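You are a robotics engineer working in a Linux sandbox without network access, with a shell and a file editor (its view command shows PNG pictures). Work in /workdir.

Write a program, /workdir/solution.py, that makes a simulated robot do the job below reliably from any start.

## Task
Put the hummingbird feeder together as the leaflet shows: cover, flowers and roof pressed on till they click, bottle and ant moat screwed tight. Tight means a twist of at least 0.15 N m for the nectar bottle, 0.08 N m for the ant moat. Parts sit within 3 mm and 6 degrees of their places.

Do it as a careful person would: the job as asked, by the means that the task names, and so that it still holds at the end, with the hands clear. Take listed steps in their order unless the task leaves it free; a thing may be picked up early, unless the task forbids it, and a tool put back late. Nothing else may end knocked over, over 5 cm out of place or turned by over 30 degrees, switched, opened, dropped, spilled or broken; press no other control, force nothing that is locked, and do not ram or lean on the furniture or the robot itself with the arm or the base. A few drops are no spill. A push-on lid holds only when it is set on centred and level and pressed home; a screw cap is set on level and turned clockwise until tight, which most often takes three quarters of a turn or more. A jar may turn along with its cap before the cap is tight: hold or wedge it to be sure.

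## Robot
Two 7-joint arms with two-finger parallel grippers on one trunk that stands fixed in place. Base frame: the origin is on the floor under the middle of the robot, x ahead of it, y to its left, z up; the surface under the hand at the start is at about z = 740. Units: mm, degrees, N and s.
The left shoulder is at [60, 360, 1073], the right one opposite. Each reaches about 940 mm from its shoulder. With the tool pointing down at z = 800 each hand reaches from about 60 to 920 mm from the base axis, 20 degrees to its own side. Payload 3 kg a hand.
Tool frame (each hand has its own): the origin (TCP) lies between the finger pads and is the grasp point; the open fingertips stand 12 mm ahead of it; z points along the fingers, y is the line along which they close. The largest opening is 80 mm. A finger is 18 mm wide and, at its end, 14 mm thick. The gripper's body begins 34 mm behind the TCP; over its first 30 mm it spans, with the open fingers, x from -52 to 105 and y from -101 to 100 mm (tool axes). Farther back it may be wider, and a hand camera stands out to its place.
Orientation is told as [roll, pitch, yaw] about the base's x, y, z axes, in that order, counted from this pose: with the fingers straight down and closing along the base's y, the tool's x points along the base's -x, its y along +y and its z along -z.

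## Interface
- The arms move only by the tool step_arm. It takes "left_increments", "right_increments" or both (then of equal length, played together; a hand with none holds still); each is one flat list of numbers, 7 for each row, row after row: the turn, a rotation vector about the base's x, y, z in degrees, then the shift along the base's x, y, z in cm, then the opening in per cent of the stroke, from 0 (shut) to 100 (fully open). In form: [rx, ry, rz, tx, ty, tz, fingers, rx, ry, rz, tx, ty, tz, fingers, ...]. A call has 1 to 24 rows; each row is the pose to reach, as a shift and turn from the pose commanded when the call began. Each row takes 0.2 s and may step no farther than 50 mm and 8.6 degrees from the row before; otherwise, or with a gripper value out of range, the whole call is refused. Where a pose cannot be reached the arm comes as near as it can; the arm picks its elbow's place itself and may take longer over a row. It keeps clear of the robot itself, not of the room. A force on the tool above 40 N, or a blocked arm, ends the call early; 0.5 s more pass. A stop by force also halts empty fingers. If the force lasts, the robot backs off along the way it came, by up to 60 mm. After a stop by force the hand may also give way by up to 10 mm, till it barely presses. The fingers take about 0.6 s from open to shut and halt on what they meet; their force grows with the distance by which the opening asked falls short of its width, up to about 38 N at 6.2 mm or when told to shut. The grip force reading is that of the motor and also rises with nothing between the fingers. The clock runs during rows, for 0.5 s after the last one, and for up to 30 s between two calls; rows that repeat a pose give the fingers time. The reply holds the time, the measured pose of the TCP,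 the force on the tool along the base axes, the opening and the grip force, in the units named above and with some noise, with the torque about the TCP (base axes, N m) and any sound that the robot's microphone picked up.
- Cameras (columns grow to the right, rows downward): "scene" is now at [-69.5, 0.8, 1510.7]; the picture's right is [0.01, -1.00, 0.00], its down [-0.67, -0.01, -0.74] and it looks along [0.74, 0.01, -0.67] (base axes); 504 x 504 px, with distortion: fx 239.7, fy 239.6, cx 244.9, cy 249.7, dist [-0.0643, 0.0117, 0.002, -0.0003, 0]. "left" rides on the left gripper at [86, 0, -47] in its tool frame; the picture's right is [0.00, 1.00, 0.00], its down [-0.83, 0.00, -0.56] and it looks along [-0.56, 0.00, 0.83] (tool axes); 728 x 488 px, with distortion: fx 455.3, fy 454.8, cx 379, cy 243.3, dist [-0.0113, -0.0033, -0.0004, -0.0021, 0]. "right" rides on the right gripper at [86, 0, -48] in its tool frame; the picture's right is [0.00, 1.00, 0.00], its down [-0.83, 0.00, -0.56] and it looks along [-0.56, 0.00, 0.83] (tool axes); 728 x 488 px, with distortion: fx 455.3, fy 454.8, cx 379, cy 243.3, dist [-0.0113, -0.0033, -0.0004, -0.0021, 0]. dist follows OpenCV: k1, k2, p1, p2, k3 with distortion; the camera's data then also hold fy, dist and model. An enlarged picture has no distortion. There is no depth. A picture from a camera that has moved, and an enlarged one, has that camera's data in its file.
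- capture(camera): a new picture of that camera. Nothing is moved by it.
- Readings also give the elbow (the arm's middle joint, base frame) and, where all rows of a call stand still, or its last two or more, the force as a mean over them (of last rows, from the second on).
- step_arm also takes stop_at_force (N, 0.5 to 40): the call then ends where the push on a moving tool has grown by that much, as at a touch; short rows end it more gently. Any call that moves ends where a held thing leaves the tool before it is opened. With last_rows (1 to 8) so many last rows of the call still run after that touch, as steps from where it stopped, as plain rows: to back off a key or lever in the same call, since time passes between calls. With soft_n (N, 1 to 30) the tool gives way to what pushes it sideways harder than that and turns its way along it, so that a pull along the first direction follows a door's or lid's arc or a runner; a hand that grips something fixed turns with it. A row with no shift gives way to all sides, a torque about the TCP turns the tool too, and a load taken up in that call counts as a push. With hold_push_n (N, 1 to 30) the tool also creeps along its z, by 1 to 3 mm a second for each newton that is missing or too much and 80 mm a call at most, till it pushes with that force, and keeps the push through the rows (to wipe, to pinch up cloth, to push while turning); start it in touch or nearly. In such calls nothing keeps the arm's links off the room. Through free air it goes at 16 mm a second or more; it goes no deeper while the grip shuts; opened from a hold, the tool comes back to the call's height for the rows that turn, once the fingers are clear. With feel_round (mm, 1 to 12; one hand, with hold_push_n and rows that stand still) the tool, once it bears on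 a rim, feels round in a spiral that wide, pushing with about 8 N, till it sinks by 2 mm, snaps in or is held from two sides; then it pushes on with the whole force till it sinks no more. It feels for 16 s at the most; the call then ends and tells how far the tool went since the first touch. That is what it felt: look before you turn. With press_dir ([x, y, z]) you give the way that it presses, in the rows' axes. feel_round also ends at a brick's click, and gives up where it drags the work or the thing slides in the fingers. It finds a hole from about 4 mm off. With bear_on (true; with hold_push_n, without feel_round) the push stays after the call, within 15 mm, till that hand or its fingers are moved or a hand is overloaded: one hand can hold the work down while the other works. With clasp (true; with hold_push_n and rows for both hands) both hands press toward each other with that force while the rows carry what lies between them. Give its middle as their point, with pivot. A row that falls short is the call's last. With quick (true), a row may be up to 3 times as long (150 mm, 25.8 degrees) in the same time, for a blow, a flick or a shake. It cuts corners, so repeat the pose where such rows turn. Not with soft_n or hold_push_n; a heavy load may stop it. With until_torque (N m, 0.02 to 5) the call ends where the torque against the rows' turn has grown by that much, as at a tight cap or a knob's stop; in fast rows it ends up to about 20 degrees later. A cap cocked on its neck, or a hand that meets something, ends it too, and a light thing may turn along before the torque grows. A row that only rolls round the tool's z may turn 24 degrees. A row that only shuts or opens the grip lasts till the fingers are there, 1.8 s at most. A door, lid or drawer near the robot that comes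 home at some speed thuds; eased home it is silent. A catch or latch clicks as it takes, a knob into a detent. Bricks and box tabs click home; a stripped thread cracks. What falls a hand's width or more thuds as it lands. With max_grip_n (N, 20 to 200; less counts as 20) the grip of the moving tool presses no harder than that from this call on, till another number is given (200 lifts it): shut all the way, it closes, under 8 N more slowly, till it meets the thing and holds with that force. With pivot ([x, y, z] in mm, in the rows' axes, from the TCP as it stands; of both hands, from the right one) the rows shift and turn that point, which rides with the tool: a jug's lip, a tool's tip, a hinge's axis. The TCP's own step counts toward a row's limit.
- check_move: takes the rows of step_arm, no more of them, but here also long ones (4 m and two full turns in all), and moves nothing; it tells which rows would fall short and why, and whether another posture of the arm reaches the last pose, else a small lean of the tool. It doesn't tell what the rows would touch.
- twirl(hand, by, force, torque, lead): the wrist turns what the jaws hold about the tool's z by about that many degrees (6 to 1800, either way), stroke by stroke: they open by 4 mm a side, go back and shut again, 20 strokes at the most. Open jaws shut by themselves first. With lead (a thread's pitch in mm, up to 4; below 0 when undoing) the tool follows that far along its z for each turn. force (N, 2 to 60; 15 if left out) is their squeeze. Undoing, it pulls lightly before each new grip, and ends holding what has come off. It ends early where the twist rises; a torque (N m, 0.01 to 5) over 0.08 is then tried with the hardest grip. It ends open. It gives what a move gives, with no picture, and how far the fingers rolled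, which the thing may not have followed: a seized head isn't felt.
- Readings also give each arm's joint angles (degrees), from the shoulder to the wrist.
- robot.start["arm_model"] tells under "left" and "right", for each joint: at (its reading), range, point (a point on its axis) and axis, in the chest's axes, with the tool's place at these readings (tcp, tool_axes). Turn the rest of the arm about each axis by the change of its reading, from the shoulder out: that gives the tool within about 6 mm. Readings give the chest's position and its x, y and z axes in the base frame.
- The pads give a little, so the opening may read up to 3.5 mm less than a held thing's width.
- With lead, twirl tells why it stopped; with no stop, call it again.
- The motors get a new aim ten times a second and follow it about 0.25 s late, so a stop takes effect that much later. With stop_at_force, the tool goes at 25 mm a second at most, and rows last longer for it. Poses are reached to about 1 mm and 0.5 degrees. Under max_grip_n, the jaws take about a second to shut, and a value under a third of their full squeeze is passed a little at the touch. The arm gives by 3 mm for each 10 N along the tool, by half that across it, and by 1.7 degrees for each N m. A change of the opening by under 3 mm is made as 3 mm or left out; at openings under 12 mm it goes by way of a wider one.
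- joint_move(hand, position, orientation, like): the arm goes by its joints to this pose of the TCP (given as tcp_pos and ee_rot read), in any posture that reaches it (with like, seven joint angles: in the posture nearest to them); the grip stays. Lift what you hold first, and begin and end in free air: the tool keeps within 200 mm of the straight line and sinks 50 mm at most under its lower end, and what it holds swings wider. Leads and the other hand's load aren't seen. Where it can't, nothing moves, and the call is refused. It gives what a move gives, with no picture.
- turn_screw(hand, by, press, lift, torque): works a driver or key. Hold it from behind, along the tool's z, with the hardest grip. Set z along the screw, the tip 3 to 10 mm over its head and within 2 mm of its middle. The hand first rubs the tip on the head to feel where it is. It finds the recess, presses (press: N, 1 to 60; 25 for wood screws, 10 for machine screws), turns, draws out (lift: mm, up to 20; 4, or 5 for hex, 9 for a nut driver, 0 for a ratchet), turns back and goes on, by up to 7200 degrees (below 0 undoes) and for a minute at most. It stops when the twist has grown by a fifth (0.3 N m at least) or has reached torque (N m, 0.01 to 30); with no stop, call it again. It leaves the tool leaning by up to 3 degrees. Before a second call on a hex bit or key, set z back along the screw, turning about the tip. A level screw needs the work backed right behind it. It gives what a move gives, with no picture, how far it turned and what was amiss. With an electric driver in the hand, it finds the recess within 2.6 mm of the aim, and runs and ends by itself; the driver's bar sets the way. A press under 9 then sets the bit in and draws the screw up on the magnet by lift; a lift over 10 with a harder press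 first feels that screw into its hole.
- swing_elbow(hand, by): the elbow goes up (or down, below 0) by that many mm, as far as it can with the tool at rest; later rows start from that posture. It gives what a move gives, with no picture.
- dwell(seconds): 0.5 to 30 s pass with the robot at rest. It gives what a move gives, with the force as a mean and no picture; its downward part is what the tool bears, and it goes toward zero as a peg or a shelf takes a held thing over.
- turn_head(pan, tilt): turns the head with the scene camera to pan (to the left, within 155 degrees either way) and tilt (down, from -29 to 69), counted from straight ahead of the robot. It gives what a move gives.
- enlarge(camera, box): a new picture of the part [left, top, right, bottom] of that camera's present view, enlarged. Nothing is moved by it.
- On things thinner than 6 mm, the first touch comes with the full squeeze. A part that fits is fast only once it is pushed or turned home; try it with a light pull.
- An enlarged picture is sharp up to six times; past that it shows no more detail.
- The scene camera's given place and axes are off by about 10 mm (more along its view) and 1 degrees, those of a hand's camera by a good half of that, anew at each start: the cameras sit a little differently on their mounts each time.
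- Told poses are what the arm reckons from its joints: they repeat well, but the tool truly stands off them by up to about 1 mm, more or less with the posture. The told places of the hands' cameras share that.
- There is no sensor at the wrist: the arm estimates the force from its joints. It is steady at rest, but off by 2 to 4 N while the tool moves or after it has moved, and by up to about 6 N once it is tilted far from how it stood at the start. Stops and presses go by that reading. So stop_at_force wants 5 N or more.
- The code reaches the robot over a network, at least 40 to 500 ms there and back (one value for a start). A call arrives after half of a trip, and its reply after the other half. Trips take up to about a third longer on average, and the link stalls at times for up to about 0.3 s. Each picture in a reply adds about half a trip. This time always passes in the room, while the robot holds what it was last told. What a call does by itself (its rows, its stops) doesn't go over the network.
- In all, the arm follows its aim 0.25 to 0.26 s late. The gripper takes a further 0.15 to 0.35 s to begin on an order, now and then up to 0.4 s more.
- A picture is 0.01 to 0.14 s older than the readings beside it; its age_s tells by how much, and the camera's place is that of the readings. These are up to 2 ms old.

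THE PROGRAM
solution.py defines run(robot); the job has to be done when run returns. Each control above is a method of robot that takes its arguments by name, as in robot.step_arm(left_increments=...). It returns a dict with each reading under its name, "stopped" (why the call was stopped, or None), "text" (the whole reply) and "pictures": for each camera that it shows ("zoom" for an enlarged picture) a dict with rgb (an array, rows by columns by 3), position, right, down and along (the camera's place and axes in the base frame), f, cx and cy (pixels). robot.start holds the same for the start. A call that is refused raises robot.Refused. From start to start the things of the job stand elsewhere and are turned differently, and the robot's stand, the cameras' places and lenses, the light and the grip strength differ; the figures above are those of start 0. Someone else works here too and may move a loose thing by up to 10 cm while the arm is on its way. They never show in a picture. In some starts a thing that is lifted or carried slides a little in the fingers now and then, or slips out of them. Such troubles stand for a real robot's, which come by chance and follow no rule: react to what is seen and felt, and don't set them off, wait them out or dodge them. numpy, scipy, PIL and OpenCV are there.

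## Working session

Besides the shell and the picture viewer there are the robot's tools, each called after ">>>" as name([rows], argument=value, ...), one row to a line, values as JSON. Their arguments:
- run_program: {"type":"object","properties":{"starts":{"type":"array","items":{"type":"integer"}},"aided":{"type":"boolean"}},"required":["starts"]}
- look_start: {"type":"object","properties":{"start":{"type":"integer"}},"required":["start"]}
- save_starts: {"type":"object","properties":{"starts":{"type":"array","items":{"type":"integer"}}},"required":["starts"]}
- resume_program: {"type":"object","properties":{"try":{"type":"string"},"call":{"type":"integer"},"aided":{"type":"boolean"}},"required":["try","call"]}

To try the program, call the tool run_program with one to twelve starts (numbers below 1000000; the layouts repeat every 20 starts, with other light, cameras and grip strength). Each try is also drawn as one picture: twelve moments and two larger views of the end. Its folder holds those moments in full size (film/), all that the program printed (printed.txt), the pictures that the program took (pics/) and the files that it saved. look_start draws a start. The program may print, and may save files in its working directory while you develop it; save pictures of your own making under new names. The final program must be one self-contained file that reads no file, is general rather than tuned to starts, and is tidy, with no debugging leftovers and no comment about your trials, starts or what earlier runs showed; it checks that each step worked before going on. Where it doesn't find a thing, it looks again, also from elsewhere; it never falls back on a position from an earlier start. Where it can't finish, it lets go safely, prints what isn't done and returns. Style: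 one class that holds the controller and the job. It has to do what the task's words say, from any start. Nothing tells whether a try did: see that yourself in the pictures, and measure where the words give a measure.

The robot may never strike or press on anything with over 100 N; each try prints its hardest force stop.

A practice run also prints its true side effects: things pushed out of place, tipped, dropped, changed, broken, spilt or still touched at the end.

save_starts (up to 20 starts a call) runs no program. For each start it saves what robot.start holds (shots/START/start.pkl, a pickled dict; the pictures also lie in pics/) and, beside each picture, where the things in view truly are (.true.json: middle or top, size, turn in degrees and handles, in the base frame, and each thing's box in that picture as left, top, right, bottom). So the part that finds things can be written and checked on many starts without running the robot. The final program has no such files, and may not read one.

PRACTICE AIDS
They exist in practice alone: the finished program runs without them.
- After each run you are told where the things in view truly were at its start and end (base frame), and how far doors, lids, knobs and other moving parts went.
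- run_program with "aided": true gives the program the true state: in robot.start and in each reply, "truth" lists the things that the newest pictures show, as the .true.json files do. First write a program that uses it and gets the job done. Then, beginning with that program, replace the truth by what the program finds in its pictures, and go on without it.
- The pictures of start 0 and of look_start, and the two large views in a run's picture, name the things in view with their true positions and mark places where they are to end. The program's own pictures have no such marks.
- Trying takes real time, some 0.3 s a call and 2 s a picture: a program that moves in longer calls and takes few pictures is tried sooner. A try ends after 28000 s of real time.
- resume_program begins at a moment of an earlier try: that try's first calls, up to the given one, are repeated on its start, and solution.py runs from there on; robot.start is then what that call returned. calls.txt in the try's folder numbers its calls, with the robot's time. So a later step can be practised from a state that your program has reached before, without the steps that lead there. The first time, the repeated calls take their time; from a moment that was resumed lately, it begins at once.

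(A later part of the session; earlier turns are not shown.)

```bash
cd /workdir; cat src/a_geom.py src/b_shapes.py; cat dev/t_ws.py; cat dev/rp.py
```

```text
"""Put the hummingbird feeder together with two arms and their hand cameras.

Lengths are in mm and angles in degrees. A pose is a 4 x 4 matrix in the base
frame; a part's own frame has its origin under its foot and z along its axis.
"""
from contextlib import suppress
from copy import copy
from itertools import product
from types import SimpleNamespace

import cv2
import numpy as np
from scipy.spatial import cKDTree
from scipy.spatial.transform import Rotation

# ------------------------------------------------------------------ geometry

UP = np.array([0.0, 0.0, 1.0])
POINT_DOWN = np.diag([-1.0, 1.0, -1.0, 1.0])
TABLE = 740.0
SHOULDER = {"left": np.array([60.0, 360.0, 1073.0]), "right": np.array([60.0, -360.0, 1073.0])}
MIDDLE_TWIST = {"left": -45.0, "right": 45.0}


def pose(place=(0, 0, 0), turn=(0, 0, 0)):
    """The pose with this origin and this rotation vector."""
    result = np.eye(4)
    result[:3, :3] = Rotation.from_rotvec(turn, degrees=True).as_matrix()
    result[:3, 3] = place
    return result


def spin(angle):
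    return pose(turn=(0, 0, angle))


def rise(height):
    return pose((0, 0, height))


def tool_pose(place, yaw=0.0, lean=(0, 0, 0)):
    return pose(place, lean) @ spin(yaw) @ POINT_DOWN


def inverse(frame):
    return np.linalg.inv(frame)


def swivelled(frame, turn):
    """The frame turned about its own origin by this rotation vector in base axes."""
    return pose(frame[:3, 3], turn) @ pose(-frame[:3, 3]) @ frame


def carried(frame, points):
    return np.asarray(points, float) @ frame[:3, :3].T + frame[:3, 3]


def length(vectors):
    return np.linalg.norm(vectors, axis=-1)


def unit(vectors):
    return vectors / np.maximum(length(vectors), 1e-9)[..., None]


def wrapped(angle, period=360.0):
    return (angle + period / 2) % period - period / 2


def bearing(vector):
    return np.degrees(np.arctan2(vector[1], vector[0]))


def lean_of(axis):
    """The shortest turn that takes the vertical to this axis."""
    return unit(np.cross(UP, axis)) * np.degrees(np.arccos(np.clip(axis[2], -1, 1)))


def tilt_of(frame):
    return np.degrees(np.arccos(np.clip(frame[2, 2], -1, 1)))


def turn_between(first, second):
    return Rotation.from_matrix(second[:3, :3] @ first[:3, :3].T).as_rotvec(degrees=True)


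def around(radius, count, height=0.0):
    angles = np.linspace(0, 2 * np.pi, count, endpoint=False)
    return np.c_[radius * np.cos(angles), radius * np.sin(angles), np.full(count, height)]


# -------------------------------------------------------------------- shapes

GRAIN = 4  # cells per mm in the cross-section of a turned solid


def turned(outline, colour, centre=(0, 0, 0)):
    """A solid of revolution from its (radius, height) outline, given anticlockwise."""
    outline = np.array(outline, float)
    section = np.zeros(np.ceil((outline.max(0)[::-1] + 3) * GRAIN).astype(int), np.uint8)
    corners = outline + [0, 1] - [2, 0] * (outline[:, :1] == 0)
    cv2.fillPoly(section, [np.round(corners * GRAIN * 16).astype(np.int32)], 1, shift=4)
    section = cv2.erode(section, np.ones((3, 3), np.uint8)) > 0
    heart = UP * (outline[:, 1].min() + outline[:, 1].max()) / 2
    return SimpleNamespace(outline=outline, colour=colour, centre=np.array(centre, float),
                           section=section, heart=heart + centre,
                           radius=length(outline - heart[1:]).max())


def tube(inner, outer, bottom, top):
    return [(inner, bottom), (outer, bottom), (outer, top), (inner, top)]


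def within(solid, points):
    local = points - solid.centre
    rows, columns = solid.section.shape
    row = np.clip((local[..., 2] + 1) * GRAIN + 0.5, 0, rows - 1).astype(int)
    column = np.minimum(np.hypot(local[..., 0], local[..., 1]) * GRAIN + 0.5, columns - 1)
    return solid.section[row, column.astype(int)]


def panel(low, high, colour=None):
    """A rectangle between two opposite corners, with one side along y; bare edges if no colour."""
    corners = [low, (low[0], high[1], low[2]), high, (high[0], low[1], high[2])]
    return SimpleNamespace(corners=np.array(corners, float), colour=colour)


def spaced(start, end, spacing):
    count = max(1, round(length(end - start) / spacing))
    return start + np.outer((np.arange(count) + 0.5) / count, end - start)


def shape(solids, spacing, panels=(), lines=(), period=None, extras=()):
    """A thing made of turned solids, panels and straight edges, sampled for matching."""
    edges, tangents, skin, colours = [], [], [], []
    lines = list(lines)
    for solid in solids:
        merged = [other for other in solids if other is not solid and other.colour == solid.colour]
        for (r0, z0), (r1, z1) in zip(solid.outline, np.roll(solid.outline, -1, 0)):
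            if r0 > 0:
                ring = around(r0, max(10, int(2 * np.pi * r0 / spacing)), z0)
                for other in merged:
                    for step in (-0.6, 0.6):
                        ring = ring[~within(other, ring + solid.centre + step * UP)]
                edges.append(ring + solid.centre)
                tangents.append(unit(np.cross(UP, ring)))
            bands = round(np.hypot(r1 - r0, z1 - z0) / (2 * spacing) + 0.2) if r0 + r1 else 0
            for share in (np.arange(bands) + 0.5) / max(bands, 1):
                radius, height = r0 + share * (r1 - r0), z0 + share * (z1 - z0)
                ring = around(radius, max(3, int(np.pi * radius / spacing)), height)
                skin.append(ring + solid.centre)
                colours += [solid.colour] * len(ring)
    for flat in panels:
        lines += zip(flat.corners, np.roll(flat.corners, -1, 0))
        first, second, _, last = flat.corners
        for point in spaced(first, last, 2 * spacing) if flat.colour else ():
            skin.append(spaced(point, point + second - first, 2 * spacing))
            colours += [flat.colour] * len(skin[-1])
    for start, end in lines:
        edges.append(spaced(start, end, min(spacing, length(end - start) / 10)))
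        tangents.append(np.tile(unit(end - start), (len(edges[-1]), 1)))
    bulk = np.vstack([*edges, *skin, *extras])
    edges = np.vstack(edges)
    centre = UP * edges[:, 2].max() / 2
    return SimpleNamespace(solids=solids, spacing=spacing, period=period, edges=edges,
                           tangents=np.vstack(tangents), skin=np.vstack(skin), bulk=bulk,
                           colours=np.array(colours), centre=centre, height=bulk[:, 2].max(),
                           radius=length(edges - centre).max(), girth=length(edges[:, :2]).max())


PORTS = around(39.5, 5)
PLATE = turned([(0, 0), (52.5, 0), (52.5, 5.8), (57.5, 5.8), (57.5, 11), (53.7, 14.1), (19.4, 14.1),
                (19.4, 36), (15.8, 36), (14.5, 34.7), (14.5, 15), (0, 15)], "red")
BOSS = [(4.8, 14.1), (9, 14.1), (9, 17), (6, 17), (4.8, 15.8)]
STEM = [(0, 0), (3.2, 0), (4.4, 1.2), (4.4, 9), (7.8, 9), (10.4, 12.4), (0, 12.4)], "yellow"
HEAD = tube(0, 14.3, 12.4, 19.6), "yellow"
EYE = [(0, 19.6), (5.9, 19.6), (5.1, 22.6), (1.55, 24.3), (0, 24.3)], "white"
COVERS = [  # by the number of flowers that are in
    shape([PLATE] + [turned(BOSS, "red", port) for port in PORTS[count:]]
          + [turned(*solid, port + 8 * UP) for port in PORTS[:count] for solid in (HEAD, EYE)],
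          3, period=360 if count % 5 else 72) for count in range(6)]
SPOKES = [carried(spin(72 * k), [(64, side, 5.5), (79.5, side, 5.5)])
          for k in range(5) for side in (-2.8, 2.8)]
SOCKETS = [(-82, 112, 0), (-76, 56, 0), (-82, 0, 0), (-76, -56, 0), (-82, -112, 0)]
TRAY = [panel((-125, -150, 10.5), (125, 150, 10.5)), panel((-121, -146, 11), (121, 146, 11))]
FLOOR = panel((-119, -144, 4), (119, 144, 4), "grey")
SHAPES = {
    "basin": shape([turned([(0, 0), (64, 0), (64, 10.3), (55.6, 10.3), (55.3, 33.7),
                            (53.4, 33.7), (53.4, 4), (0, 4)], "red")], 4),
    "ring": shape([turned([(80.5, 0), (87.7, 0), (87.7, 11), (82.1, 11), (80.5, 9.4)], "black"),
                   turned([(56.9, 0), (62.8, 0), (62.8, 8), (58, 8), (56.9, 6.9)], "black")],
                  5, lines=SPOKES, period=72),
    "cover": COVERS[0],
    "flower": shape([turned(*STEM), turned(*EYE)]
                    + [turned(tube(0, 7.5, 12.4, 19.6), "yellow", petal)
                       for petal in around(7.3, 5)], 1.3, period=72),
    "washer": shape([turned(tube(7.2, 13.56, 0, 5.2), "white")], 1.5),
    "bottle": shape([turned([(0, 0), (13, 0), (13, 22), *[(28, z) for z in (42, 56, 76, 96, 125)],
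                             (26, 128), (0, 128)], "teal")], 3),
    "roof": shape([turned([(0, 0), (31.85, 0), (31.85, 12.2), (12.85, 20.2), (12.85, 33.7),
                           (3, 33.7), (3, 46), (0, 46)], "copper")], 2.5),
    "moat": shape([turned([(0, 0), (12, 0), (12, 16), (24.85, 16), (24.85, 40), (21.85, 40),
                           (21.85, 19.5), (4, 19.5), (4, 44), (0, 44)], "red")], 2.5,
                  extras=[around(10, 12, 53), around(5, 8, 62)]),
    "flower tray": shape([turned(tube(5.3, 10.5, 4, 18.6), "brown", socket) for socket in SOCKETS]
                         + [turned(tube(14, 20, 4, 22), "brown", (60, -35, 0)),
                            turned(tube(13, 19, 4, 19), "brown", (0, -105, 0))],
                         4, [*TRAY, FLOOR], period=360),
    "perch tray": shape([], 4, [*TRAY, FLOOR, panel((-95, -110, 12), (-45, -90, 12), "brown"),
                                panel((-94, 11, 12), (94, 19, 12), "brown"),
                                panel((-94, 71, 12), (94, 79, 12), "brown")], period=360),
    "leaflet": shape([], 8, [panel((0, -211, 0), (132, 211, 266), "grey")], period=120),
}


exec(open('dev/rp.py').read())
W=[]
for d in sorted(glob.glob('runs/0[34][81]_start*')):
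    run=os.path.basename(d).replace('start','')
    for key in ('held True','held False'):
        for n in looks(run,key):
            e=load(run,n); w=[t for t in e['state']['things'] if t['work']]
            if w and w[0]['kind']=='washer':
                o=[o for o in e['truth'] if o['name']=='neck washer']
                W.append((bool(o) and length(np.array(o[0]['centre'])-e['tool'][:3,3])<20, e['width']))
print('held',sorted(w for h,w in W if h)[:12],'empty',sorted(w for h,w in W if not h))
for d in sorted(glob.glob('runs/0[34][81]_start*')):
    run=os.path.basename(d).replace('start',''); L=open(d+'/log.txt').read().split('\n'); kind=None; out=[]
    for l in L:
        if '=====' in l: kind=l.split()[-1]
        if ' LOOK ' in l: n=int(l.split('LOOK')[1].split()[0])
        if 'search_feeder' in l and 'RAISE' not in l and 'File' not in l and len(out)<6 and kind in PARTS:
            j,v=job(run,n); j.work=body(kind,j.seat(kind)); j.things.append(j.work); gap=0 if kind in('washer','ring') else PARTS[kind].touch+2
            _r=recognise; last=[]
            def recognise(*a,**k): last.append(_r(*a,**k)); return last[-1]
            ok=j.measure(v,gap); recognise=_r
            out.append('%s%d:%s%.2f'%(kind[:2],n,'Y' if ok else '',last[-1].merit))
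    if out: print(run,*out)
import pickle, glob, sys, time, os
for _f in sorted(glob.glob('/workdir/src/[a-e]_*.py')): exec(compile(open(_f).read(), _f, 'exec'))
np.set_printoptions(suppress=True, linewidth=220, precision=1)
NAME = {'basin': 'feeder basin', 'ring': 'perch ring', 'washer': 'neck washer', 'cover': 'feeder cover', 'crown': 'feeder cover', 'flower': 'feeder flower', 'bottle': 'nectar bottle', 'roof': 'copper roof', 'moat': 'ant moat', 'flower tray': 'flower tray', 'perch tray': 'perch tray', 'leaflet': 'feeder leaflet'}
HH = {'basin': 34, 'ring': 11, 'washer': 5, 'cover': 36, 'crown': 36, 'flower': 24, 'bottle': 128, 'roof': 46, 'moat': 62, 'flower tray': 22, 'perch tray': 16, 'leaflet': 266}
def rdir(run): return glob.glob('/workdir/runs/%s' % run.replace('_', '_start', 1) if 'start' not in run else run)[0]
def load(run, n):
    d = pickle.load(open('%s/v/%03d.pkl' % (rdir(run), n), 'rb')); d['pic']['rgb'] = cv2.imdecode(d['pic']['rgb'], 1); return d
def job(run, n):
    d = load(run, n); st = d['state']; j = FeederAssembly.__new__(FeederAssembly); j.work = None; j.things = []
    for k, v in st.items():
        if k != 'things': setattr(j, k, v)
    j.leads = []; j.flowers = st.get('flowers', 5 - len(st.get('ports', ())))
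    for e in st['things']:
        t = body(e['kind'], e['pose']); t.fitted = e['fitted']; t.merit = e['merit']; j.things.append(t)
        if e['work']: j.work = t
        if t.kind == 'cover': t.shape = COVERS[j.flowers]
    if not hasattr(j, 'wanted'): j.wanted = {k: t.count for k, t in THINGS.items()}; j.misses = []
    j.tool = lambda hand=None: d['tool']
    j.readings = {j.hand + '_grip_width': d['width']}
    if run[:3] <= '023':
        M = pickle.load(open('/workdir/dev/mounts.pkl', 'rb')); j.mounts = {h: M[run, h] for h in SHOULDER}
    v = make_view(d['pic'], d['tool'], j.mounts[j.hand], d['width']); v.rgb = d['pic']['rgb']; v.tool = d['tool']; v.truth = d['truth']
    return j, v
def err(t, truth):
    c = [o for o in truth if o['name'] == NAME.get(t.kind)]
    if not c: return None, None
    p = carried(t.pose, UP * HH[t.kind] / 2 + (66 * (t.kind == 'leaflet'), 0, 0)); o = min(c, key=lambda o: length(p - o['centre']))
    return p - o['centre'], o
def desc(t, truth=()):
    s = '%s %s T%.1f y%.0f m%.2f' % (t.kind, t.pose[:3, 3], tilt_of(t.pose), bearing(t.pose[:3, 0]), t.merit)
    e, o = err(t, truth)
    return s + (' ERR %s trueT%d y%d' % (e, o['tilt'], o['yaw']) if o else '')
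def draw(v, things, label=''):
    im = v.rgb.copy(); im[v.free == 0] //= 2
    for t in things:
        for x, y in project(v, contour(t, v)[0])[0]:
            if 0 < x < 728 and 0 < y < 488: cv2.circle(im, (int(x * 8), int(y * 8)), 7, (0, 255, 0), -1, cv2.LINE_AA, 3)
    cv2.putText(im, label, (5, 22), 0, .7, (255, 255, 255), 2)
    return im
def sheet(ims, cols=2, sc=1.0):
    ims = [cv2.resize(i, None, fx=sc, fy=sc, interpolation=cv2.INTER_AREA) for i in ims]
    ims += [0 * ims[0]] * (-len(ims) % cols)
    cv2.imwrite('/workdir/pics/a.png', np.vstack([np.hstack(ims[k:k + cols]) for k in range(0, len(ims), cols)])[..., ::-1])
def looks(run, key):
    """numbers of the LOOKs that are followed by a log line containing key"""
    out, n = [], None
    for l in open(rdir(run) + '/log.txt'):
        if ' LOOK ' in l: n = int(l.split('LOOK')[1].split()[0])
        elif key in l and n not in out: out.append(n)
    return out
```

```bash
cd /workdir; cat src/c_vision.py
```

```text
# -------------------------------------------------------------------- vision


def body(kind, frame):
    return SimpleNamespace(kind=kind, shape=SHAPES[kind], pose=frame, merit=0.0, fitted=False)


def placed(thing, frame):
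    return SimpleNamespace(**{**vars(thing), "pose": frame})


def middle(thing):
    return carried(thing.pose, thing.shape.centre)


def lowest(thing):
    return carried(thing.pose, thing.shape.edges)[:, 2].min()


def ramp(values, low, high):
    return np.clip((values - low) / (high - low), 0, 1)


def colour_maps(rgb):
    """For each colour of the kit, how well each pixel agrees with it (0 to 1)."""
    smooth = cv2.GaussianBlur(rgb.astype(np.float32) / 255, (0, 0), 1.0)
    hue, saturation, value = cv2.split(cv2.cvtColor(smooth, cv2.COLOR_RGB2HSV))

    pallor = smooth.min(2)
    contrast = pallor / (cv2.blur(pallor, (81, 81)) + 0.01)

    def near(wanted, width, slope):
        return ramp(abs(wrapped(hue - wanted)), width + slope, width)

    return {
        "red": near(358, 12, 5) * ramp(saturation, 0.35, 0.5),
        "yellow": near(46, 12, 5) * ramp(saturation, 0.4, 0.55),
        "teal": near(167, 35, 20) * ramp(saturation, 0.08, 0.18),
        "copper": near(20, 7, 6) * ramp(saturation, 0.42, 0.56),
        "brown": near(30, 15, 10) * ramp(saturation, 0.12, 0.25),
        "white": ramp(saturation, 0.5, 0.3) * ramp(contrast, 1.0, 1.2),
        "grey": ramp(saturation - 0.15 * near(230, 50, 30), 0.25, 0.15) * ramp(value, 0.15, 0.28),
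        "black": ramp(saturation, 0.4, 0.25) * ramp(value, 0.75, 0.4),
    }


def told_pose(picture):
    camera = np.eye(4)
    camera[:3] = np.column_stack([picture[key] for key in ("right", "down", "along", "position")])
    return camera


def make_view(picture, tool, mount, opening):
    """A picture made ready for matching; mount is the camera's pose in the tool frame."""
    image = cv2.GaussianBlur(np.sqrt(picture["rgb"].astype(np.float32) / 255), (0, 0), 0.9)
    dx, dy = (cv2.Sobel(image, -1, *order, scale=1 / 8) for order in ((1, 0), (0, 1)))
    direction = np.dstack([(dx * dx - dy * dy).sum(2), 2 * (dx * dy).sum(2)])
    strength = length(direction)[..., None]
    view = SimpleNamespace(
        camera=tool @ mount, image=image, focal=picture["f"],
        centre=np.array([picture["cx"], picture["cy"]]), colours=colour_maps(picture["rgb"]),
        directions=direction / (strength + 0.015 ** 2), free=np.zeros(image.shape[:2], np.uint8))
    view.free[4:-4, 4:-4] = 1
    for side in (-1, 1):
        for outline in ([(0, 13), (16, 13), (17, -8), (0, -8)],
                        [(2, -8), (17, -8), (30, -26), (30, -40), (2, -40)]):
            corners = [(x, side * (opening / 2 + y - 0.5), z) for y, z in outline for x in (-11, 11)]
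            blank(view.free, view, carried(tool, corners))
    return view


def blank(image, view, points):
    """Clear the part of the image that these points span."""
    pixels = np.clip(project(view, points)[0], -9999, 9999)
    cv2.fillConvexPoly(image, cv2.convexHull(pixels.astype(np.int32)), 0)


def project(view, points):
    """The pixels of these points, and how many pixels a mm covers there."""
    local = (points - view.camera[:3, 3]) @ view.camera[:3, :3]
    scale = view.focal / np.maximum(local[..., 2], 1.0)
    return local[..., :2] * scale[..., None] + view.centre, scale


def sample(image, pixels, mode=cv2.INTER_LINEAR):
    count = pixels.size // 2
    grid = np.zeros((count // 256 + 1, 256, 2), np.float32)
    grid.reshape(-1, 2)[:count] = np.clip(pixels.reshape(-1, 2), -9999, 9999)
    values = cv2.remap(image, grid, None, mode, borderMode=cv2.BORDER_CONSTANT)
    return values.reshape(-1, *image.shape[2:])[:count].reshape(pixels.shape[:-1] + image.shape[2:])


def hidden(points, eye, things):
    """Which points are screened from the eye by these things."""
    screened = np.zeros(len(points), bool)
    for thing in things:
        back = inverse(thing.pose)
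        starts = carried(back, points)
        rays = unit(carried(back, eye) - starts)
        for solid in thing.shape.solids:
            offsets = solid.heart - starts
            nearest = (offsets * rays).sum(1)
            half = np.sqrt(np.maximum(solid.radius ** 2 - length(offsets) ** 2 + nearest ** 2, 0))
            meets = np.flatnonzero((half > 0) & (nearest + half > 0.6) & ~screened)
            if len(meets):
                steps = np.linspace(np.maximum(nearest - half, 0.6)[meets], (nearest + half)[meets],
                                    int(np.clip(2 * solid.radius, 20, 120)), axis=1)
                path = starts[meets, None] + rays[meets, None] * steps[..., None]
                screened[meets] = within(solid, path).any(1)
    return screened


def contour(thing, view, others=()):
    """The thing's edges and flanks that the camera can see: points and tangents."""
    eye = view.camera[:3, 3]
    points, tangents = [thing.shape.edges], [thing.shape.tangents]
    for solid in thing.shape.solids:
        x, y, z = carried(inverse(thing.pose), eye) - solid.centre
        for (r0, z0), (r1, z1) in zip(solid.outline, np.roll(solid.outline, -1, 0)):
            count = int(np.hypot(r1 - r0, z1 - z0) / thing.shape.spacing)
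            if z1 <= z0 or count < 2:
                continue
            cosine = (r0 + (r1 - r0) / (z1 - z0) * (z - z0)) / max(np.hypot(x, y), 1e-6)
            for side in (-1, 1) if abs(cosine) < 1 else ():
                angle = np.arctan2(y, x) + side * np.arccos(cosine)
                ends = [(r * np.cos(angle), r * np.sin(angle), h) for r, h in ((r0, z0), (r1, z1))]
                points.append(np.linspace(*ends, count + 2)[1:-1] + solid.centre)
                tangents.append(np.tile(unit(np.subtract(*ends)), (count, 1)))
    points = carried(thing.pose, np.vstack(points))
    seen = ~hidden(points, eye, [thing, *others])
    return points[seen], np.vstack(tangents)[seen] @ thing.pose[:3, :3].T


def skin(thing, view, others=()):
    """Points of the thing's surface that the camera can see, and their colours."""
    points = carried(thing.pose, thing.shape.skin)
    seen = ~hidden(points, view.camera[:3, 3], [thing, *others])
    return points[seen], thing.shape.colours[seen]


def normals_of(view, points, tangents):
    along = unit(project(view, points + 0.1 * tangents)[0] - project(view, points)[0])
    return np.stack([along[..., 1], -along[..., 0]], -1)


def match_edges(view, points, tangents, reach):
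    """For each contour point, the offset across it to the picture's edge, and a weight."""
    pixels, scale = project(view, points)
    normals = normals_of(view, points, tangents)
    window = np.maximum(reach * scale, 2.0)
    steps = np.linspace(-1.2, 1.2, 37)
    across = pixels[:, None] + normals[:, None] * np.outer(window, steps)[..., None]
    beside = normals[:, None, ::-1] * [-1.2, 1.2]
    profile = sum(sample(view.image, across + k * beside) for k in (-1, 0, 1)) / 3
    slope = length(profile[:, 2:] - profile[:, :-2]) / (window * (steps[2] - steps[0]))[:, None]
    peaks = (slope[:, 1:-1] >= slope[:, 2:]) & (slope[:, 1:-1] > slope[:, :-2])
    best = (peaks * slope[:, 1:-1] * np.exp(-steps[2:-2] ** 2)).argmax(1)
    rows = np.arange(len(points))
    before, peak, after = (slope[rows, best + k] for k in range(3))
    shift = np.clip(0.5 * (before - after) / (before - 2 * peak + after - 1e-9), -1, 1)
    offsets = (steps[best + 2] + shift * (steps[1] - steps[0])) * window
    found = pixels + normals * offsets[:, None]
    doubled = np.c_[normals[:, 0] ** 2 - normals[:, 1] ** 2, 2 * normals.prod(1)]
    aligned = (unit(sample(view.directions, found)) * doubled).sum(1)
    free = sample(view.free, pixels, cv2.INTER_NEAREST) * sample(view.free, found, cv2.INTER_NEAREST)
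    weights = peaks[rows, best] * ramp(peak, 0.003, 0.025) * ramp(aligned, 0.3, 0.8) * free
    return SimpleNamespace(points=points, pixels=pixels, scale=scale, normals=normals,
                           offsets=offsets, weights=weights, free=free > 0)


def fit(thing, views, slack, others=(), axes=None, reach=2.5, shifts=None):
    """Lay the thing's contour on the edges in the views.

    slack is how far it may be from its present pose: three shifts and three turns, about its
    middle or in the given frame. Given the shifts at which each view shows the thing, the camera's pose on its
    hand is adjusted to explain them, and that correction is returned.
    """
    axes, centre = (np.eye(3), middle(thing)) if axes is None else (axes[:3, :3], axes[:3, 3])
    mount_slack = np.array([4, 4, 7, 0.7, 0.7, 0.7]) * (1e-4 if shifts is None else 1)
    spread = np.r_[slack, mount_slack, [0.3] * 3 * len(views)]
    start, cameras = thing.pose, [view.camera for view in views]
    state = np.zeros(len(spread))
    state[12:] = 0 if shifts is None else np.ravel(shifts)
    for window in reach * np.array([1, 0.7, 0.5, 0.35, 0.25, 0.2, 0.2]):
        matrix, vector = np.diag(spread ** -2.0), -state / spread ** 2
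        for k, view in enumerate(views):
            points, tangents = contour(thing, view, others)
            if len(points) < 8:
                continue
            own = slice(12 + 3 * k, 15 + 3 * k)
            found = match_edges(view, points + state[own], tangents, window)
            turn, eye = view.camera[:3, :3], view.camera[:3, 3]
            depthwise = -((found.pixels - view.centre) * found.normals).sum(1) / view.focal
            pull = np.c_[found.normals, depthwise] @ turn.T
            rows = np.zeros((len(points), len(state)))
            rows[:, :3], rows[:, own], rows[:, 6:9] = pull @ axes, pull, -pull @ turn
            rows[:, 3:6] = np.radians(np.cross(points - centre - axes @ state[:3], pull)) @ axes
            rows[:, 9:12] = -np.radians(np.cross(points - eye, pull)) @ turn
            rows *= found.scale[:, None]
            tolerance = np.maximum(0.4 * window * found.scale, 0.6)
            weights = found.weights / (1 + (found.offsets / tolerance) ** 2)
            weights *= min(1, 60 / max(found.weights.sum(), 1)) / 0.5 ** 2
            matrix += rows.T @ (rows * weights[:, None])
            vector += rows.T @ (weights * found.offsets)
        state += np.linalg.solve(matrix, vector)
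        thing.pose = pose(centre + axes @ state[:3], axes @ state[3:6]) @ pose(-centre) @ start
        for view, camera in zip(views, cameras):
            view.camera = camera @ pose(state[6:9], state[9:12])
    return pose(state[6:9], state[9:12])


def merit(thing, view, others=()):
    """How well the view bears the thing out by its edges and colours, from 0 to 1."""
    points, tangents = contour(thing, view, others)
    spots, colours = skin(thing, view, others)
    if len(points) < 8 or len(spots) < 4:
        return 0.0
    found = match_edges(view, points, tangents, 0.6)
    pixels = project(view, spots)[0]
    free = sample(view.free, pixels, cv2.INTER_NEAREST) > 0
    close = ramp(abs(found.offsets) / np.maximum(0.5 * found.scale, 1.2), 1.5, 0.7)
    matching = sum((sample(view.colours[name], pixels) * (colours == name))[free].sum()
                   for name in set(colours))
    borne_out = (np.sqrt(found.weights) * close).sum() / (found.free.sum() + 0.02 * len(points) + 3)
    return borne_out * np.sqrt(matching / (free.sum() + 1))


def exposure(thing, view, others=()):
    """The share of the thing's contour that is in the picture and not behind others."""
    points = contour(thing, view)[0]
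    free = sample(view.free, project(view, points)[0], cv2.INTER_NEAREST) > 0
    return np.sum(~hidden(points[free], view.camera[:3, 3], others)) / max(len(points), 1)


def distinct(thing, view, others):
    """Whether the thing is not mostly behind others, nor a patch of yellow or a thin white line."""
    halo = project(view, middle(thing) + around(1.7 * thing.shape.radius, 24))[0]
    facing = abs(unit(middle(thing) - view.camera[:3, 3]) @ thing.pose[:3, 2])
    return (exposure(thing, view, others) > 0.4 * exposure(thing, view)
            and (thing.kind != "washer" or facing > 0.5)
            and sample(view.colours["yellow"], halo).mean() < 0.6)


def resting(kind, tilt, heading, level):
    """The pose of a part that rests on this level, tipped by tilt, its middle over the origin."""
    frame = spin(heading) @ pose(turn=(0, -tilt, 0))
    frame[:2, 3] = -carried(frame, SHAPES[kind].centre)[:2]
    frame[2, 3] = level - carried(frame, SHAPES[kind].edges)[:, 2].min()
    return frame


def turns_of(model):
    """Turns about the shape's own axis that cover the ways it can look."""
    step = np.clip(200 / model.radius, 4, 18)
    return np.arange(-model.period / 2, model.period / 2, step) if model.period else [0]


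def rests(kind, level, tilts):
    """The ways in which a part can rest on a level with these tilts."""
    model = SHAPES[kind]
    frames = []
    for tilt in tilts:
        swing = model.radius * np.sin(np.radians(tilt))
        headings = np.arange(0, 360, min(15, 600 / swing)) if tilt % 180 else turns_of(model)
        frames += [resting(kind, tilt, heading, level) for heading in headings]
    return frames


def disc(radius, step):
    line = step * np.arange(-(radius // step), radius // step + 1)
    grid = np.stack(np.meshgrid(line, line, [0.0]), -1).reshape(-1, 3)
    return grid[length(grid) <= radius]


def thinned(count, most):
    return np.unique(np.linspace(0, count - 1, min(count, most)).astype(int))


def scan(model, view, frames, shifts, step, others=()):
    """Try each frame at each shift; gives scores by frame and shift."""
    anchor = shifts.mean(0)
    blur = max(0.4 * step * project(view, frames[0][:3, 3] + anchor)[1], 0.6)
    field = cv2.GaussianBlur(view.directions * view.free[..., None], (0, 0), blur)
    field *= 1 / max(np.percentile(length(field[::3, ::3]), 99), 0.1)
    scores = np.zeros((len(frames), len(shifts)))
    for score, frame in zip(scores, frames):
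        thing = placed(model, pose(anchor) @ frame)
        points, tangents = contour(thing, view, others)
        spots, colours = skin(thing, view, others)
        if len(points) < 8 or len(spots) < 4:
            continue
        tint, seen = 0.0, 4.0
        for k in thinned(len(spots), 36):
            pixels = project(view, spots[k] - anchor + shifts)[0][None]
            free = sample(view.free, pixels, cv2.INTER_NEAREST)[0]
            tint, seen = tint + free * sample(view.colours[colours[k]], pixels)[0], seen + free
        tint /= seen
        likely = np.argsort(-tint)[:max(150, 9000 // len(frames))]
        likely = likely[tint[likely] >= 0.4 * tint.max()]
        chosen = thinned(len(points), 180)
        moved = points[chosen, None] - anchor + shifts[likely]
        normals = normals_of(view, moved, tangents[chosen, None])
        pixels = project(view, moved)[0]
        doubled = np.stack([normals[..., 0] ** 2 - normals[..., 1] ** 2, 2 * normals.prod(-1)], -1)
        seen = sample(view.free, pixels, cv2.INTER_NEAREST).sum(0) + 0.15 * len(chosen)
        score[likely] = (sample(field, pixels) * doubled).sum((0, 2)) / seen * (0.3 + tint[likely])
    return scores


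def recognise(model, view, frames, shifts, step, slack, others=(), axes=None, tries=4):
    """The best fit to the view that grows out of the most promising frames and shifts."""
    scores = scan(model, view, frames, shifts, step, others)
    best = None
    for k in np.argsort(-scores.max(1))[:tries]:
        thing = placed(model, pose(shifts[scores[k].argmax()]) @ frames[k])
        fit(thing, [view], slack, others, axes, reach=1.2 * step)
        thing.merit = merit(thing, view, others)
        if best is None or thing.merit > best.merit:
            best = thing
    return best


def peaks(scores, places, apart, count):
    """The best places that lie this far apart."""
    scores, found = scores.copy(), []
    while len(found) < count and scores.max() > 0:
        found.append(places[scores.argmax()])
        scores[length(places - found[-1]) < apart] = 0
    return found


def candidates(kind, view, level, tilts, count, others):
    """The likeliest poses of this kind of thing anywhere in the view."""
    model = body(kind, np.eye(4))
    step = np.clip(model.shape.radius / 12, 3, 9)
    grid = np.stack(np.meshgrid(np.arange(200, 1050, step), np.arange(-650, 900, step), [0.0]), -1)
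    grid = grid[sample(view.free, project(view, grid + level * UP)[0], cv2.INTER_NEAREST) > 0]
    if not len(grid):
        return []
    frames = rests(kind, level, tilts[:1]) + rests(kind, level, tilts[1:2])[::3]
    unexplained = copy(view)
    unexplained.colours = {name: image.copy() for name, image in view.colours.items()}
    for other in others:
        if other.kind not in FURNISHINGS and exposure(other, view):
            for solid in other.shape.solids:
                rims = np.vstack([around(radius, 16, height) for radius, height in solid.outline])
                blank(unexplained.colours[solid.colour], view, carried(other.pose, rims + solid.centre))
    scores = scan(model, unexplained, frames, grid, step).max(0)
    return [recognise(model, view, rests(kind, level, tilts), place + disc(3 * step, step / 2),
                      step / 2, resting_slack(kind), others, tries=3)
            for place in peaks(scores, grid, min(model.shape.radius, 60), count)]


def resting_slack(kind):
    return [9, 9, 0.1, 0.01, 0.01, 5] if kind in FURNISHINGS else [6, 6, 4, 3, 3, 10]


def uprighted(frame):
    return swivelled(frame, -lean_of(frame[:3, 2]))
```

```bash
cd /workdir; cat src/d_plan.py; cat dev/debug.py; cat dev/build.sh dev/inject.sh dev/sum.sh
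```

```text
# ------------------------------------------------------------------ planning


def facts(**values):
    defaults = dict(base=None, seat=0.0, rim=0.0, depths=(0,), tilts=(0,), leans=(), stand=4.0,
                    count=1, squeeze=0.0, hides=False)
    return SimpleNamespace(**{**defaults, **values})


# base, seat: the part that it goes on, and its height on that part when home.
# entry, touch: its heights over the seat where it is clear, and where it comes to rest.
# grip, rim, depths: where the pads take it. width, openings, squeeze: the jaws' gaps for that.
# tilts, leans: how it can lie as a rule, and after a fall. stand: about how far over the table.
# hides: whether it hides its base from above. pitch, push: its thread, and the push to tighten it.
# crown, straddle: the height at which the fingertips press on it, and the gap between them then.
PARTS = {
    "basin": facts(entry=12, touch=0, grip=28, rim=54.4, width=2.2, openings=(26,), stand=0,
                   leans=(7, 14)),
    "ring": facts(base="basin", seat=10.5, entry=23.5, touch=0, grip=13, rim=85, depths=(0, 3),
                  width=6.8, openings=(13.5,), stand=9, leans=(5, 10, 16)),
    "cover": facts(base="basin", seat=28, entry=6, touch=1.3, grip=27, depths=(2.5,), width=38.8,
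                   openings=(56, 48), leans=(7, 14, 22), hides=True, crown=36, straddle=22),
    "bottle": facts(base="cover", seat=19, entry=21, touch=9, grip=110, depths=(3,), width=55.6,
                    openings=(74, 66), tilts=(0, 90), leans=(83, 97, 180), pitch=3, push=19),
    "roof": facts(base="bottle", seat=118, entry=10, touch=1.3, grip=28, depths=(5.5, 8), width=25.7,
                  openings=(44, 35), tilts=(0, 130), leans=(12, 24, 118, 142), hides=True,
                  crown=33.7, straddle=13),
    "moat": facts(base="roof", seat=34, entry=12, touch=3, grip=28, depths=(8,), width=49.7,
                  openings=(66, 58), tilts=(0, 51, 90), leans=(12, 38, 64, 77, 105), pitch=1, push=11),
    "washer": facts(base="cover", seat=14.5, entry=32, touch=20, grip=13.8, width=22.5,
                    openings=(42,), squeeze=22.5, stand=9, leans=(14, 28)),
    "flower": facts(base="cover", seat=8, entry=9, touch=1, grip=15.4, depths=(4, 6, 8, 10), count=5,
                    width=28.6, openings=(40, 35), tilts=(0, 49, 90, 155), leans=(22, 70, 120, 180),
                    crown=24.3, straddle=0),
}
FURNISHINGS = {"leaflet": facts(stand=0), "flower tray": facts(), "perch tray": facts()}
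THINGS = {**PARTS, **FURNISHINGS}


def nearer_hand(place):
    return min(SHOULDER, key=lambda hand: length(place - SHOULDER[hand]))


def easy_yaw(hand, place):
    """The yaw at which the wrist is in the middle of its travel."""
    return bearing(place - SHOULDER[hand]) + MIDDLE_TWIST[hand]


def wrist_of(tool):
    return carried(tool, (0, 0, -210))


def slant_of(tool):
    return tilt_of(tool @ POINT_DOWN)


def twist_of(hand, tool):
    yaw = bearing(uprighted(tool @ POINT_DOWN)[:3, 0])
    return wrapped(yaw - easy_yaw(hand, wrist_of(tool)))


def stretch_of(hand, tool):
    x, y, z = (wrist_of(tool) - SHOULDER[hand]) @ tool[:3, :3]
    return np.hypot(z, np.hypot(x, y) - 88)


def reachable(hand, tool):
    slant = slant_of(tool)
    return slant < 52 and 275 < stretch_of(hand, tool) < 700 and abs(twist_of(hand, tool)) < 135 - slant


def outward_of(hand, tool):
    return unit((tool[:3, 3] - SHOULDER[hand]) * [1, 1, 0])


def strained(hand, tool, force):
    """The pose to command so that the tool keeps its place and bears straight down with this force.

    The loaded arm gives outward as well as upward, which would lever the work sideways.
    """
    reach = (tool[:3, 3] - SHOULDER[hand]) * [1, 1, 0] / 620
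    give = 0.12 * reach + (0.3 + 0.25 * reach @ reach) * UP
    return pose(-force * give) @ swivelled(tool, 0.033 * force * np.cross(UP, reach))


def glide(hand, start, end, step=45.0):
    """Eased poses from start to end, turning the way that the wrist can go."""
    first, last = (np.r_[tool[:3, 3], lean_of(-tool[:3, 2]),
                         easy_yaw(hand, wrist_of(tool)) + twist_of(hand, tool)]
                   for tool in (start, end))
    change = last - first
    rows = max(length(change[:3]) / step, (length(change[3:6]) + abs(change[6])) / 8)
    if length(change) < 0.05:
        return []
    shares = np.cumsum([1, 1] if rows < 1 else [0.3, 0.7, *[1] * int(rows - 1), 0.7, 0.3])
    return [tool_pose(values[:3], values[6], values[3:6])
            for values in first + np.outer(shares / shares[-1], change)]


def hand_boxes(opening, load=None):
    """Boxes in the tool frame round the hand, its cameras, its fingers and what it holds."""
    boxes = [((-32, -103, -115), (32, 103, -34)), ((-53, -50, -88), (-28, 50, -46)),
             ((30, -20, -102), (112, 20, -46)), ((-46, -46, -160), (46, 90, -108)),
             ((-110, -110, -320), (110, 110, -150))]
    for x, inner, outer, back, front in ((9, 0, 14.5, -7, 12.5), (10, 3, 21, -16, -7),
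                                         (11, 3, 28, -34, -16)):
        boxes += [((-x, side * (opening / 2 + inner), back), (x, side * (opening / 2 + outer), front))
                  for side in (-1, 1)]
    if load is not None:
        boxes.append((load.min(0), load.max(0)))
    boxes = np.array(boxes, float)
    return boxes.mean(1), abs(boxes[:, 1] - boxes[:, 0]) / 2


def clearance(tool, boxes, points, most=30.0):
    """The least gap from the boxes to these points and to the table, told up to most."""
    centres, halves = boxes
    bottom = tool[2, 3] + (centres @ tool[2, :3] - halves @ abs(tool[2, :3])).min()
    local = (points[points[:, 2] > bottom - most] - tool[:3, 3]) @ tool[:3, :3]
    excess = abs(local[length(local[:, :2]) < 260, None] - centres) - halves
    gaps = length(np.maximum(excess, 0)) + np.minimum(excess.max(2), 0)
    return min(gaps.min(initial=most), bottom - TABLE)


def tightness(gap):
    """The cost of working with so little room."""
    return np.inf if gap < -6 else 0.4 * max(5 - gap, 0) ** 2 + 20 * max(-gap, 0)


def grips(thing):
    """The tool's poses in the part's frame for taking hold of it, each with a cost."""
    part = PARTS[thing.kind]
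    if tilt_of(thing.pose) < 8:
        angles, pitches = np.arange(0, 360, 9 if part.rim else 18), [0]
    else:
        skews = np.add.outer([0, 180], [0, -12, 12, -24, 24]).ravel()
        angles, pitches = bearing(thing.pose[2]) + skews, range(-174, 180, 6)
    for angle, pitch, depth, side in product(angles, pitches, part.depths, {part.rim, -part.rim}):
        grip = spin(angle) @ pose((0, side, part.grip), (0, pitch, 0)) @ rise(depth) @ POINT_DOWN
        slant = slant_of(thing.pose @ grip)
        across_petals = thing.kind == "flower" and abs(wrapped(angle, 36)) < 9
        if slant < 50:
            yield grip, (0.7 * (depth - part.depths[0]) + (slant ** 2 + pitch ** 2) / 250
                         + 1.5 * across_petals)


def placing(hand, kind, grip, seat, points, near=None):
    """The best turn about the seat's axis for setting a part on with this grip, and its cost."""
    part = PARTS[kind]
    boxes = hand_boxes(part.width + 9)
    choices = []
    for turn in range(0, 360, 6):
        tool = seat @ spin(turn) @ rise(part.touch + 2) @ grip
        if reachable(hand, tool) and reachable(hand, rise(part.entry + 50) @ tool):
            cost = abs(twist_of(hand, tool)) / 100
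            choices.append((cost + (0 if near is None else length(turn_between(near, tool)) / 30),
                            turn, tool))
    best = SimpleNamespace(cost=np.inf)
    for cost, turn, tool in sorted(choices, key=lambda choice: choice[0]):
        if cost < best.cost:
            cost += tightness(clearance(tool, boxes, points, 5))
        if cost < best.cost:
            best = SimpleNamespace(cost=cost, tool=seat @ spin(turn) @ grip)
    return best




# ---- development logging
import time as _time, pickle as _pickle, traceback as _tb, functools as _ft, os as _os
np.set_printoptions(suppress=True, linewidth=220, precision=1)
_LOG = open('log.txt', 'w'); _S = SimpleNamespace(job=None, n=0, calls=0, view=None, depth=0, truth=[], t0=_time.process_time())
_os.makedirs('v', exist_ok=True)
_NAME = {'basin': 'feeder basin', 'ring': 'perch ring', 'washer': 'neck washer', 'cover': 'feeder cover', 'crown': 'feeder cover', 'flower': 'feeder flower', 'bottle': 'nectar bottle', 'roof': 'copper roof', 'moat': 'ant moat'}
_H = {'basin': 34, 'ring': 11, 'washer': 5, 'cover': 36, 'crown': 36, 'flower': 24, 'bottle': 128, 'roof': 46, 'moat': 62}
def _log(*a):
    print('%6.1f c%d' % (_S.job.readings['time'], _S.calls), ' ' * _S.depth, *a, file=_LOG, flush=True)
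def _desc(t):
    s = '%s %s T%.1f y%.0f m%.2f' % (t.kind, t.pose[:3, 3], tilt_of(t.pose), bearing(t.pose[:3, 0]), t.merit)
    c = [o for o in _S.truth if o['name'] == _NAME.get(t.kind)]
    if c:
        p = carried(t.pose, UP * _H[t.kind] / 2); o = min(c, key=lambda o: length(p - o['centre']))
        s += ' ERR %s trueT%d y%d' % (p - o['centre'], o['tilt'], o['yaw'])
    return s
def _flush():
    if _S.view is None: return
    v, rgb, n = _S.view; _S.view = None
    im = rgb.copy(); im[v.free == 0] //= 2
    for t in _S.job.things:
        px = project(v, middle(t))[0]
        if not (-300 < px[0] < 1000 and -300 < px[1] < 800): continue
        for x, y in project(v, contour(t, v, _S.job.around_of(t) if t.kind in PARTS else [])[0])[0]:
            if 0 < x < 728 and 0 < y < 488: cv2.circle(im, (int(x * 8), int(y * 8)), 5, (0, 255, 0) if t is not _S.job.work else (0, 255, 255), -1, cv2.LINE_AA, 3)
    cv2.putText(im, str(n), (5, 22), 0, .8, (255, 255, 255), 2)
    cv2.imwrite('v/%03d.jpg' % n, im[..., ::-1], [1, 88])
def _state(j):
    cp = lambda t: dict(kind=t.kind, work=t is j.work, pose=t.pose.copy(), fitted=t.fitted, merit=t.merit)
    return dict(things=[cp(t) for t in j.things], leads=[cp(t) for t in j.leads], **{k: _pickle.loads(_pickle.dumps(v)) for k, v in vars(j).items() if k not in ('robot', 'readings', 'things', 'work', 'leads', 'carry_out')})
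_call = FeederAssembly.call
def _call2(self, control, **kw):
    _flush()
    r = _call(self, control, **kw); _S.calls += 1; h = self.hand
    t = r.get('truth')
    if t: _S.truth = t['things'] if isinstance(t, dict) else t
    if t and self.grip is not None and control == 'step_arm':
        w = self.work; c = [o for o in _S.truth if o['name'] == _NAME[w.kind]]; tool = self.tool()
        if c:
            o = min(c, key=lambda o: length(tool[:3, 3] - o['centre'])); p = carried(inverse(tool), o['centre'])
            if getattr(_S, 'w', None) is not w or length(p - _S.p) > 1.6 or abs(o['tilt'] - _S.tl) > 1.5:
                _log('INHAND', w.kind, 'true', p, 'believed', carried(inverse(self.grip), UP * _H[w.kind] / 2), 'tilt', o['tilt'], 'slant%.0f z%.0f' % (slant_of(tool), tool[2, 3])); _S.w, _S.p, _S.tl = w, p, o['tilt']
    _S.reply = r
    if control == 'joint_move': _log('JOINTS joint_move', r[h + '_joint angles'])
    if control == 'step_arm':
        o = {k: v for k, v in kw.items() if 'incr' not in k}
        extra = [l[:260] for l in r['text'].split('\n') if not l.startswith(('left_', 'right_', 'time', 'chest', 'head', 'left joints', 'right joints', 'stops so', 'truth'))]
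        if o or extra or len(kw[h + '_increments']) == 7 or (self.work and self.work.fitted and self.grip is not None and len(kw[h + '_increments']) > 30):
            _log('ARM', h, o, r[h + '_tcp_pos'], r[h + '_ee_rot'], 'F', r[h + '_wrist_force'], 'M', r[h + '_moment'], 'w', r[h + '_grip_width'], [e.replace('the force on the tool changed by as much as was asked; the commanded pose now lies on the row\'s line, as far along as the tool got', 'touch') for e in extra])
        j = r[h + '_joint angles']
        if abs(j[0]) > 135 or abs(j[2]) > 135 or abs(j[6] + 45) > 152 or abs(j[4]) > 150 or j[5] < -27 or j[5] > 168 or j[3] > 168: _log('JOINTS', j)
    return r
FeederAssembly.call = _call2
_look = FeederAssembly.look
def _look2(self):
    v = _look(self); _S.n += 1; pic = _S.reply['pictures']['zoom']
    _S.view = v, pic['rgb'], _S.n
    _pickle.dump(dict(pic={**pic, 'rgb': cv2.imencode('.png', pic['rgb'])[1]}, tool=self.tool(), width=self.readings[self.hand + '_grip_width'], truth=_S.truth, state=_state(self)), open('v/%03d.pkl' % _S.n, 'wb'))
    _log('LOOK', _S.n, self.hand, self.tool()[:3, 3], 'tw%.0f sl%.0f' % (twist_of(self.hand, self.tool()), slant_of(self.tool())), 'j7', self.readings[self.hand + '_joint angles'][6], 'cpu%.0f' % (_time.process_time() - _S.t0))
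    return v
FeederAssembly.look = _look2
def _wrap(name, after=None, before=None):
    f = getattr(FeederAssembly, name)
    def g(self, *a, **k):
        if before: before(self, *a)
        _S.depth += 1
        try: r = f(self, *a, **k)
        except Exception as e:
            if not getattr(e, 'logged', 0): _log('RAISE', name, repr(e)); e.logged = 1
            if not isinstance(e, RuntimeError): _tb.print_exc(file=_LOG)
            raise
        finally: _S.depth -= 1
        if after: after(self, r, *a)
        return r
    setattr(FeederAssembly, name, g)
def _step(s, step, *a):
    _log('=====', step.__name__, *a); _pickle.dump(_state(s), open('v/state_c%d.pkl' % _S.calls, 'wb'))
_wrap('carry_out', before=_step)
_wrap('observe', lambda s, r, t, *a: _log('observe', r, _desc(t)))
_wrap('discover', lambda s, r, *a: [_log('new', _desc(t)) for t in s.things if id(t) not in _S.old], lambda s, *a: setattr(_S, 'old', [id(t) for t in s.things]))
_wrap('calibrate', lambda s, r, t: _log('mount', s.mounts[s.hand][:3, 3], _desc(t)))
_wrap('locate_feeder', lambda s, r, k, *a: _log('feeder', r, _desc(s.fitted(k)), 'merit %.2f' % _S.last.merit))
_wrap('locate_held', lambda s, r, *a: _log('held', r, 'm%.2f' % _S.last.merit, _desc(s.work), 'change', (_S.g @ inverse(s.grip))[:3, 3], turn_between(np.eye(4), _S.g @ inverse(s.grip))), lambda s, *a: setattr(_S, 'g', s.grip) or setattr(_S, 'g', s.grip))
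_wrap('plan_pick', lambda s, r, *a: _log('plan', r.hand, _desc(r.thing), 'cost%.1f open%.0f slant%.0f pitch%.0f gz%.1f tw%.0f' % (r.cost, r.opening, slant_of(r.tool), slant_of(r.grip), r.grip[2, 3], twist_of(r.hand, r.tool))))
_wrap('measure', lambda s, r, *a: _log('measure', r, (_S.last.pose - s.seat(s.work.kind))[:3, 3], _desc(_S.last)))
_wrap('free_spot', lambda s, r, *a: _log('site', r))
_wrap('forget', lambda s, r, t: _log('FORGET', _desc(t)))
_wrap('deliver', lambda s, r, *a: _log('delivered', _desc(s.work), 'over seat', (s.work.pose - s.seat(s.work.kind))[:3, 3]))
for _n in ('inspect', 'hover', 'fetch', 'put_down', 'recover', 'search', 'click', 'move', 'take_hold'): _wrap(_n)
_wrap('bear', lambda s, r, rest, f: _log('bear', f, 'd', (s.tool() - rest)[:3, 3], 'F', _S.reply[s.hand + '_wrist_force'], 'M', _S.reply[s.hand + '_moment'], _S.reply.get('heard') or ''))
_wrap('search_feeder', lambda s, r, k, t: _log('search_feeder', [_desc(t) for t in s.things if t.kind == k]))
_recognise = recognise
def recognise(*a, **k):
    _S.last = _recognise(*a, **k); return _S.last
def run(robot):
    if 'RESUME' in globals(): robot.start['pictures'] = {h: dict(rgb=np.zeros((488, 728, 3)), right=(1, 0, 0), down=(0, 1, 0), along=(0, 0, 1), position=(0, 0, 0)) for h in SHOULDER}
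    j = _S.job = FeederAssembly(robot)
    try: _go(j)
    finally: _flush()
def _go(j):
    if 'RESUME' not in globals(): j.run()
    else:
        st = RESUME
        for k, v in st.items():
            if k not in ('things', 'leads'): setattr(j, k, v)
        for key in ('things', 'leads'):
            for d in st[key]:
                t = body(d['kind'], d['pose']); t.fitted = d['fitted']; t.merit = d['merit']; getattr(j, key).append(t)
                if t.kind == 'cover': t.shape = COVERS[j.flowers]
                if d['work']: j.work = t
        skip = [sum(t.fitted and t is not j.work for t in j.things) + j.flowers]
        _co = j.carry_out
        def co(step, *a):
            skip[0] -= 1
            return True if skip[0] >= 0 else _co(step, *a)
        j.carry_out = co
        j.run()
#!/bin/bash
cd /workdir; cat src/[a-e]_*.py > solution.py
[ "$1" = final ] || cat dev/debug.py >> solution.py
python3 -c "
import ast;ast.parse(open('/workdir/solution.py').read())"; wc -l solution.py
#!/bin/bash
# dev/inject.sh "{start: {kind: height}}" : append drop injections (development only) to solution.py
cd /workdir; python3 - "$1" <<'P' >> solution.py
import sys,pickle
plan=eval(sys.argv[1]); table={}
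for s,v in plan.items():
    st=pickle.load(open(f'shots/{s}/start.pkl','rb')); table[tuple(st['left_tcp_pos'])]=v
print('_INJ =',table)
print('''
_fetch = FeederAssembly.fetch
def _fetch2(self, kind):
    _fetch(self, kind)
    todo = next((v for k, v in _INJ.items() if length(np.subtract(k, self.robot.start['left_tcp_pos'])) < 1), {})
    if kind in todo:
        h, d, a = todo.pop(kind); _log('INJECT drop', kind, h, d, a)
        up = rise(h) @ self.tool(); way = spin(a)[:3, :3] @ unit((self.site - up[:3, 3]) * [1, 1, 0])
        self.move(up, pose(d * way) @ up)
        keep = self.opening[self.hand]
        self.jaws(min(80, PARTS[kind].width + 8)); self.play([self.aim[self.hand]] * 4); self.jaws(keep)
        raise RuntimeError('injected drop')
FeederAssembly.fetch = _fetch2
''')
P
#!/bin/bash
# dev/sum.sh NNN : short summary of each try of a run
for d in /workdir/runs/$1_start*; do echo "## $(basename $d): $(tail -1 $d/log.txt | cut -c1-14) $(grep -o 'cpu[0-9]*' $d/log.txt | tail -1) $(tail -1 $d/printed.txt | cut -c1-80)"
grep -E "RAISE|JOINTS|pop|thud|crack|Traceback" $d/log.txt | grep -v "bear " | sed -E "s/ +/ /g; s/RuntimeError//; s/ F \[.* w [0-9.]*//" | cut -c1-130 | head -${2:-8}; done
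```

```bash
cd /workdir; sed -i "s/glob.glob('runs\/0\[34\]\[81\]_start\*')/glob.glob('runs\/038_start*')+glob.glob('runs\/041_start*')/g" dev/t_ws.py; time python3 dev/t_ws.py
```

```text
held [20.7, 22.4, 22.4, 22.4, 22.9, 22.9, 22.9, 23.1, 23.1, 23.1, 23.2, 23.2] empty [22.2, 22.2, 22.4, 22.4, 22.5, 22.6, 22.8]
038_10 ro78:0.03 ro79:0.04 ro80:0.01 mo90:0.00 mo90:0.00 mo90:0.00
038_12 ri20:0.01 ri21:0.00 ri22:0.00 co39:0.47 co40:0.48 co41:0.45
038_16 bo58:0.00 bo59:0.00 bo60:0.00
038_19 ro71:0.09 ro72:0.08 ro73:0.03 mo83:0.00 mo83:0.00 mo83:0.00
038_2 fl29:0.00 fl30:0.00 fl31:0.00 wa74:0.04 wa75:0.00 wa76:0.07
038_4 bo63:0.00 bo64:0.00 bo65:0.00 mo91:0.00 mo91:0.00 mo91:0.00
038_7 bo64:0.00 bo65:0.00 bo66:0.00
038_8 bo59:0.00 bo60:0.01 bo61:0.00 mo89:0.00 mo89:0.00 mo89:0.00
041_1 bo59:0.00 bo60:0.00
041_14 bo65:0.00 bo66:0.00
041_15 wa55:0.11 wa56:0.00 wa57:0.24 wa60:0.00 wa61:0.00 wa62:0.21
041_16 ri30:0.00 ri31:0.00
041_18 bo65:0.00 bo66:0.00 bo73:0.00 bo74:0.00 bo75:0.00 bo82:0.00
041_3 wa54:0.14 wa63:0.36 wa64:0.26 wa65:0.29 wa75:0.31 wa76:0.37
041_4 wa57:Y0.64 wa58:Y0.63 wa59:Y0.59 wa69:Y0.48 wa70:Y0.51 wa79:Y0.59
real	0m22.979s
user	0m22.632s
sys	0m0.304s
```

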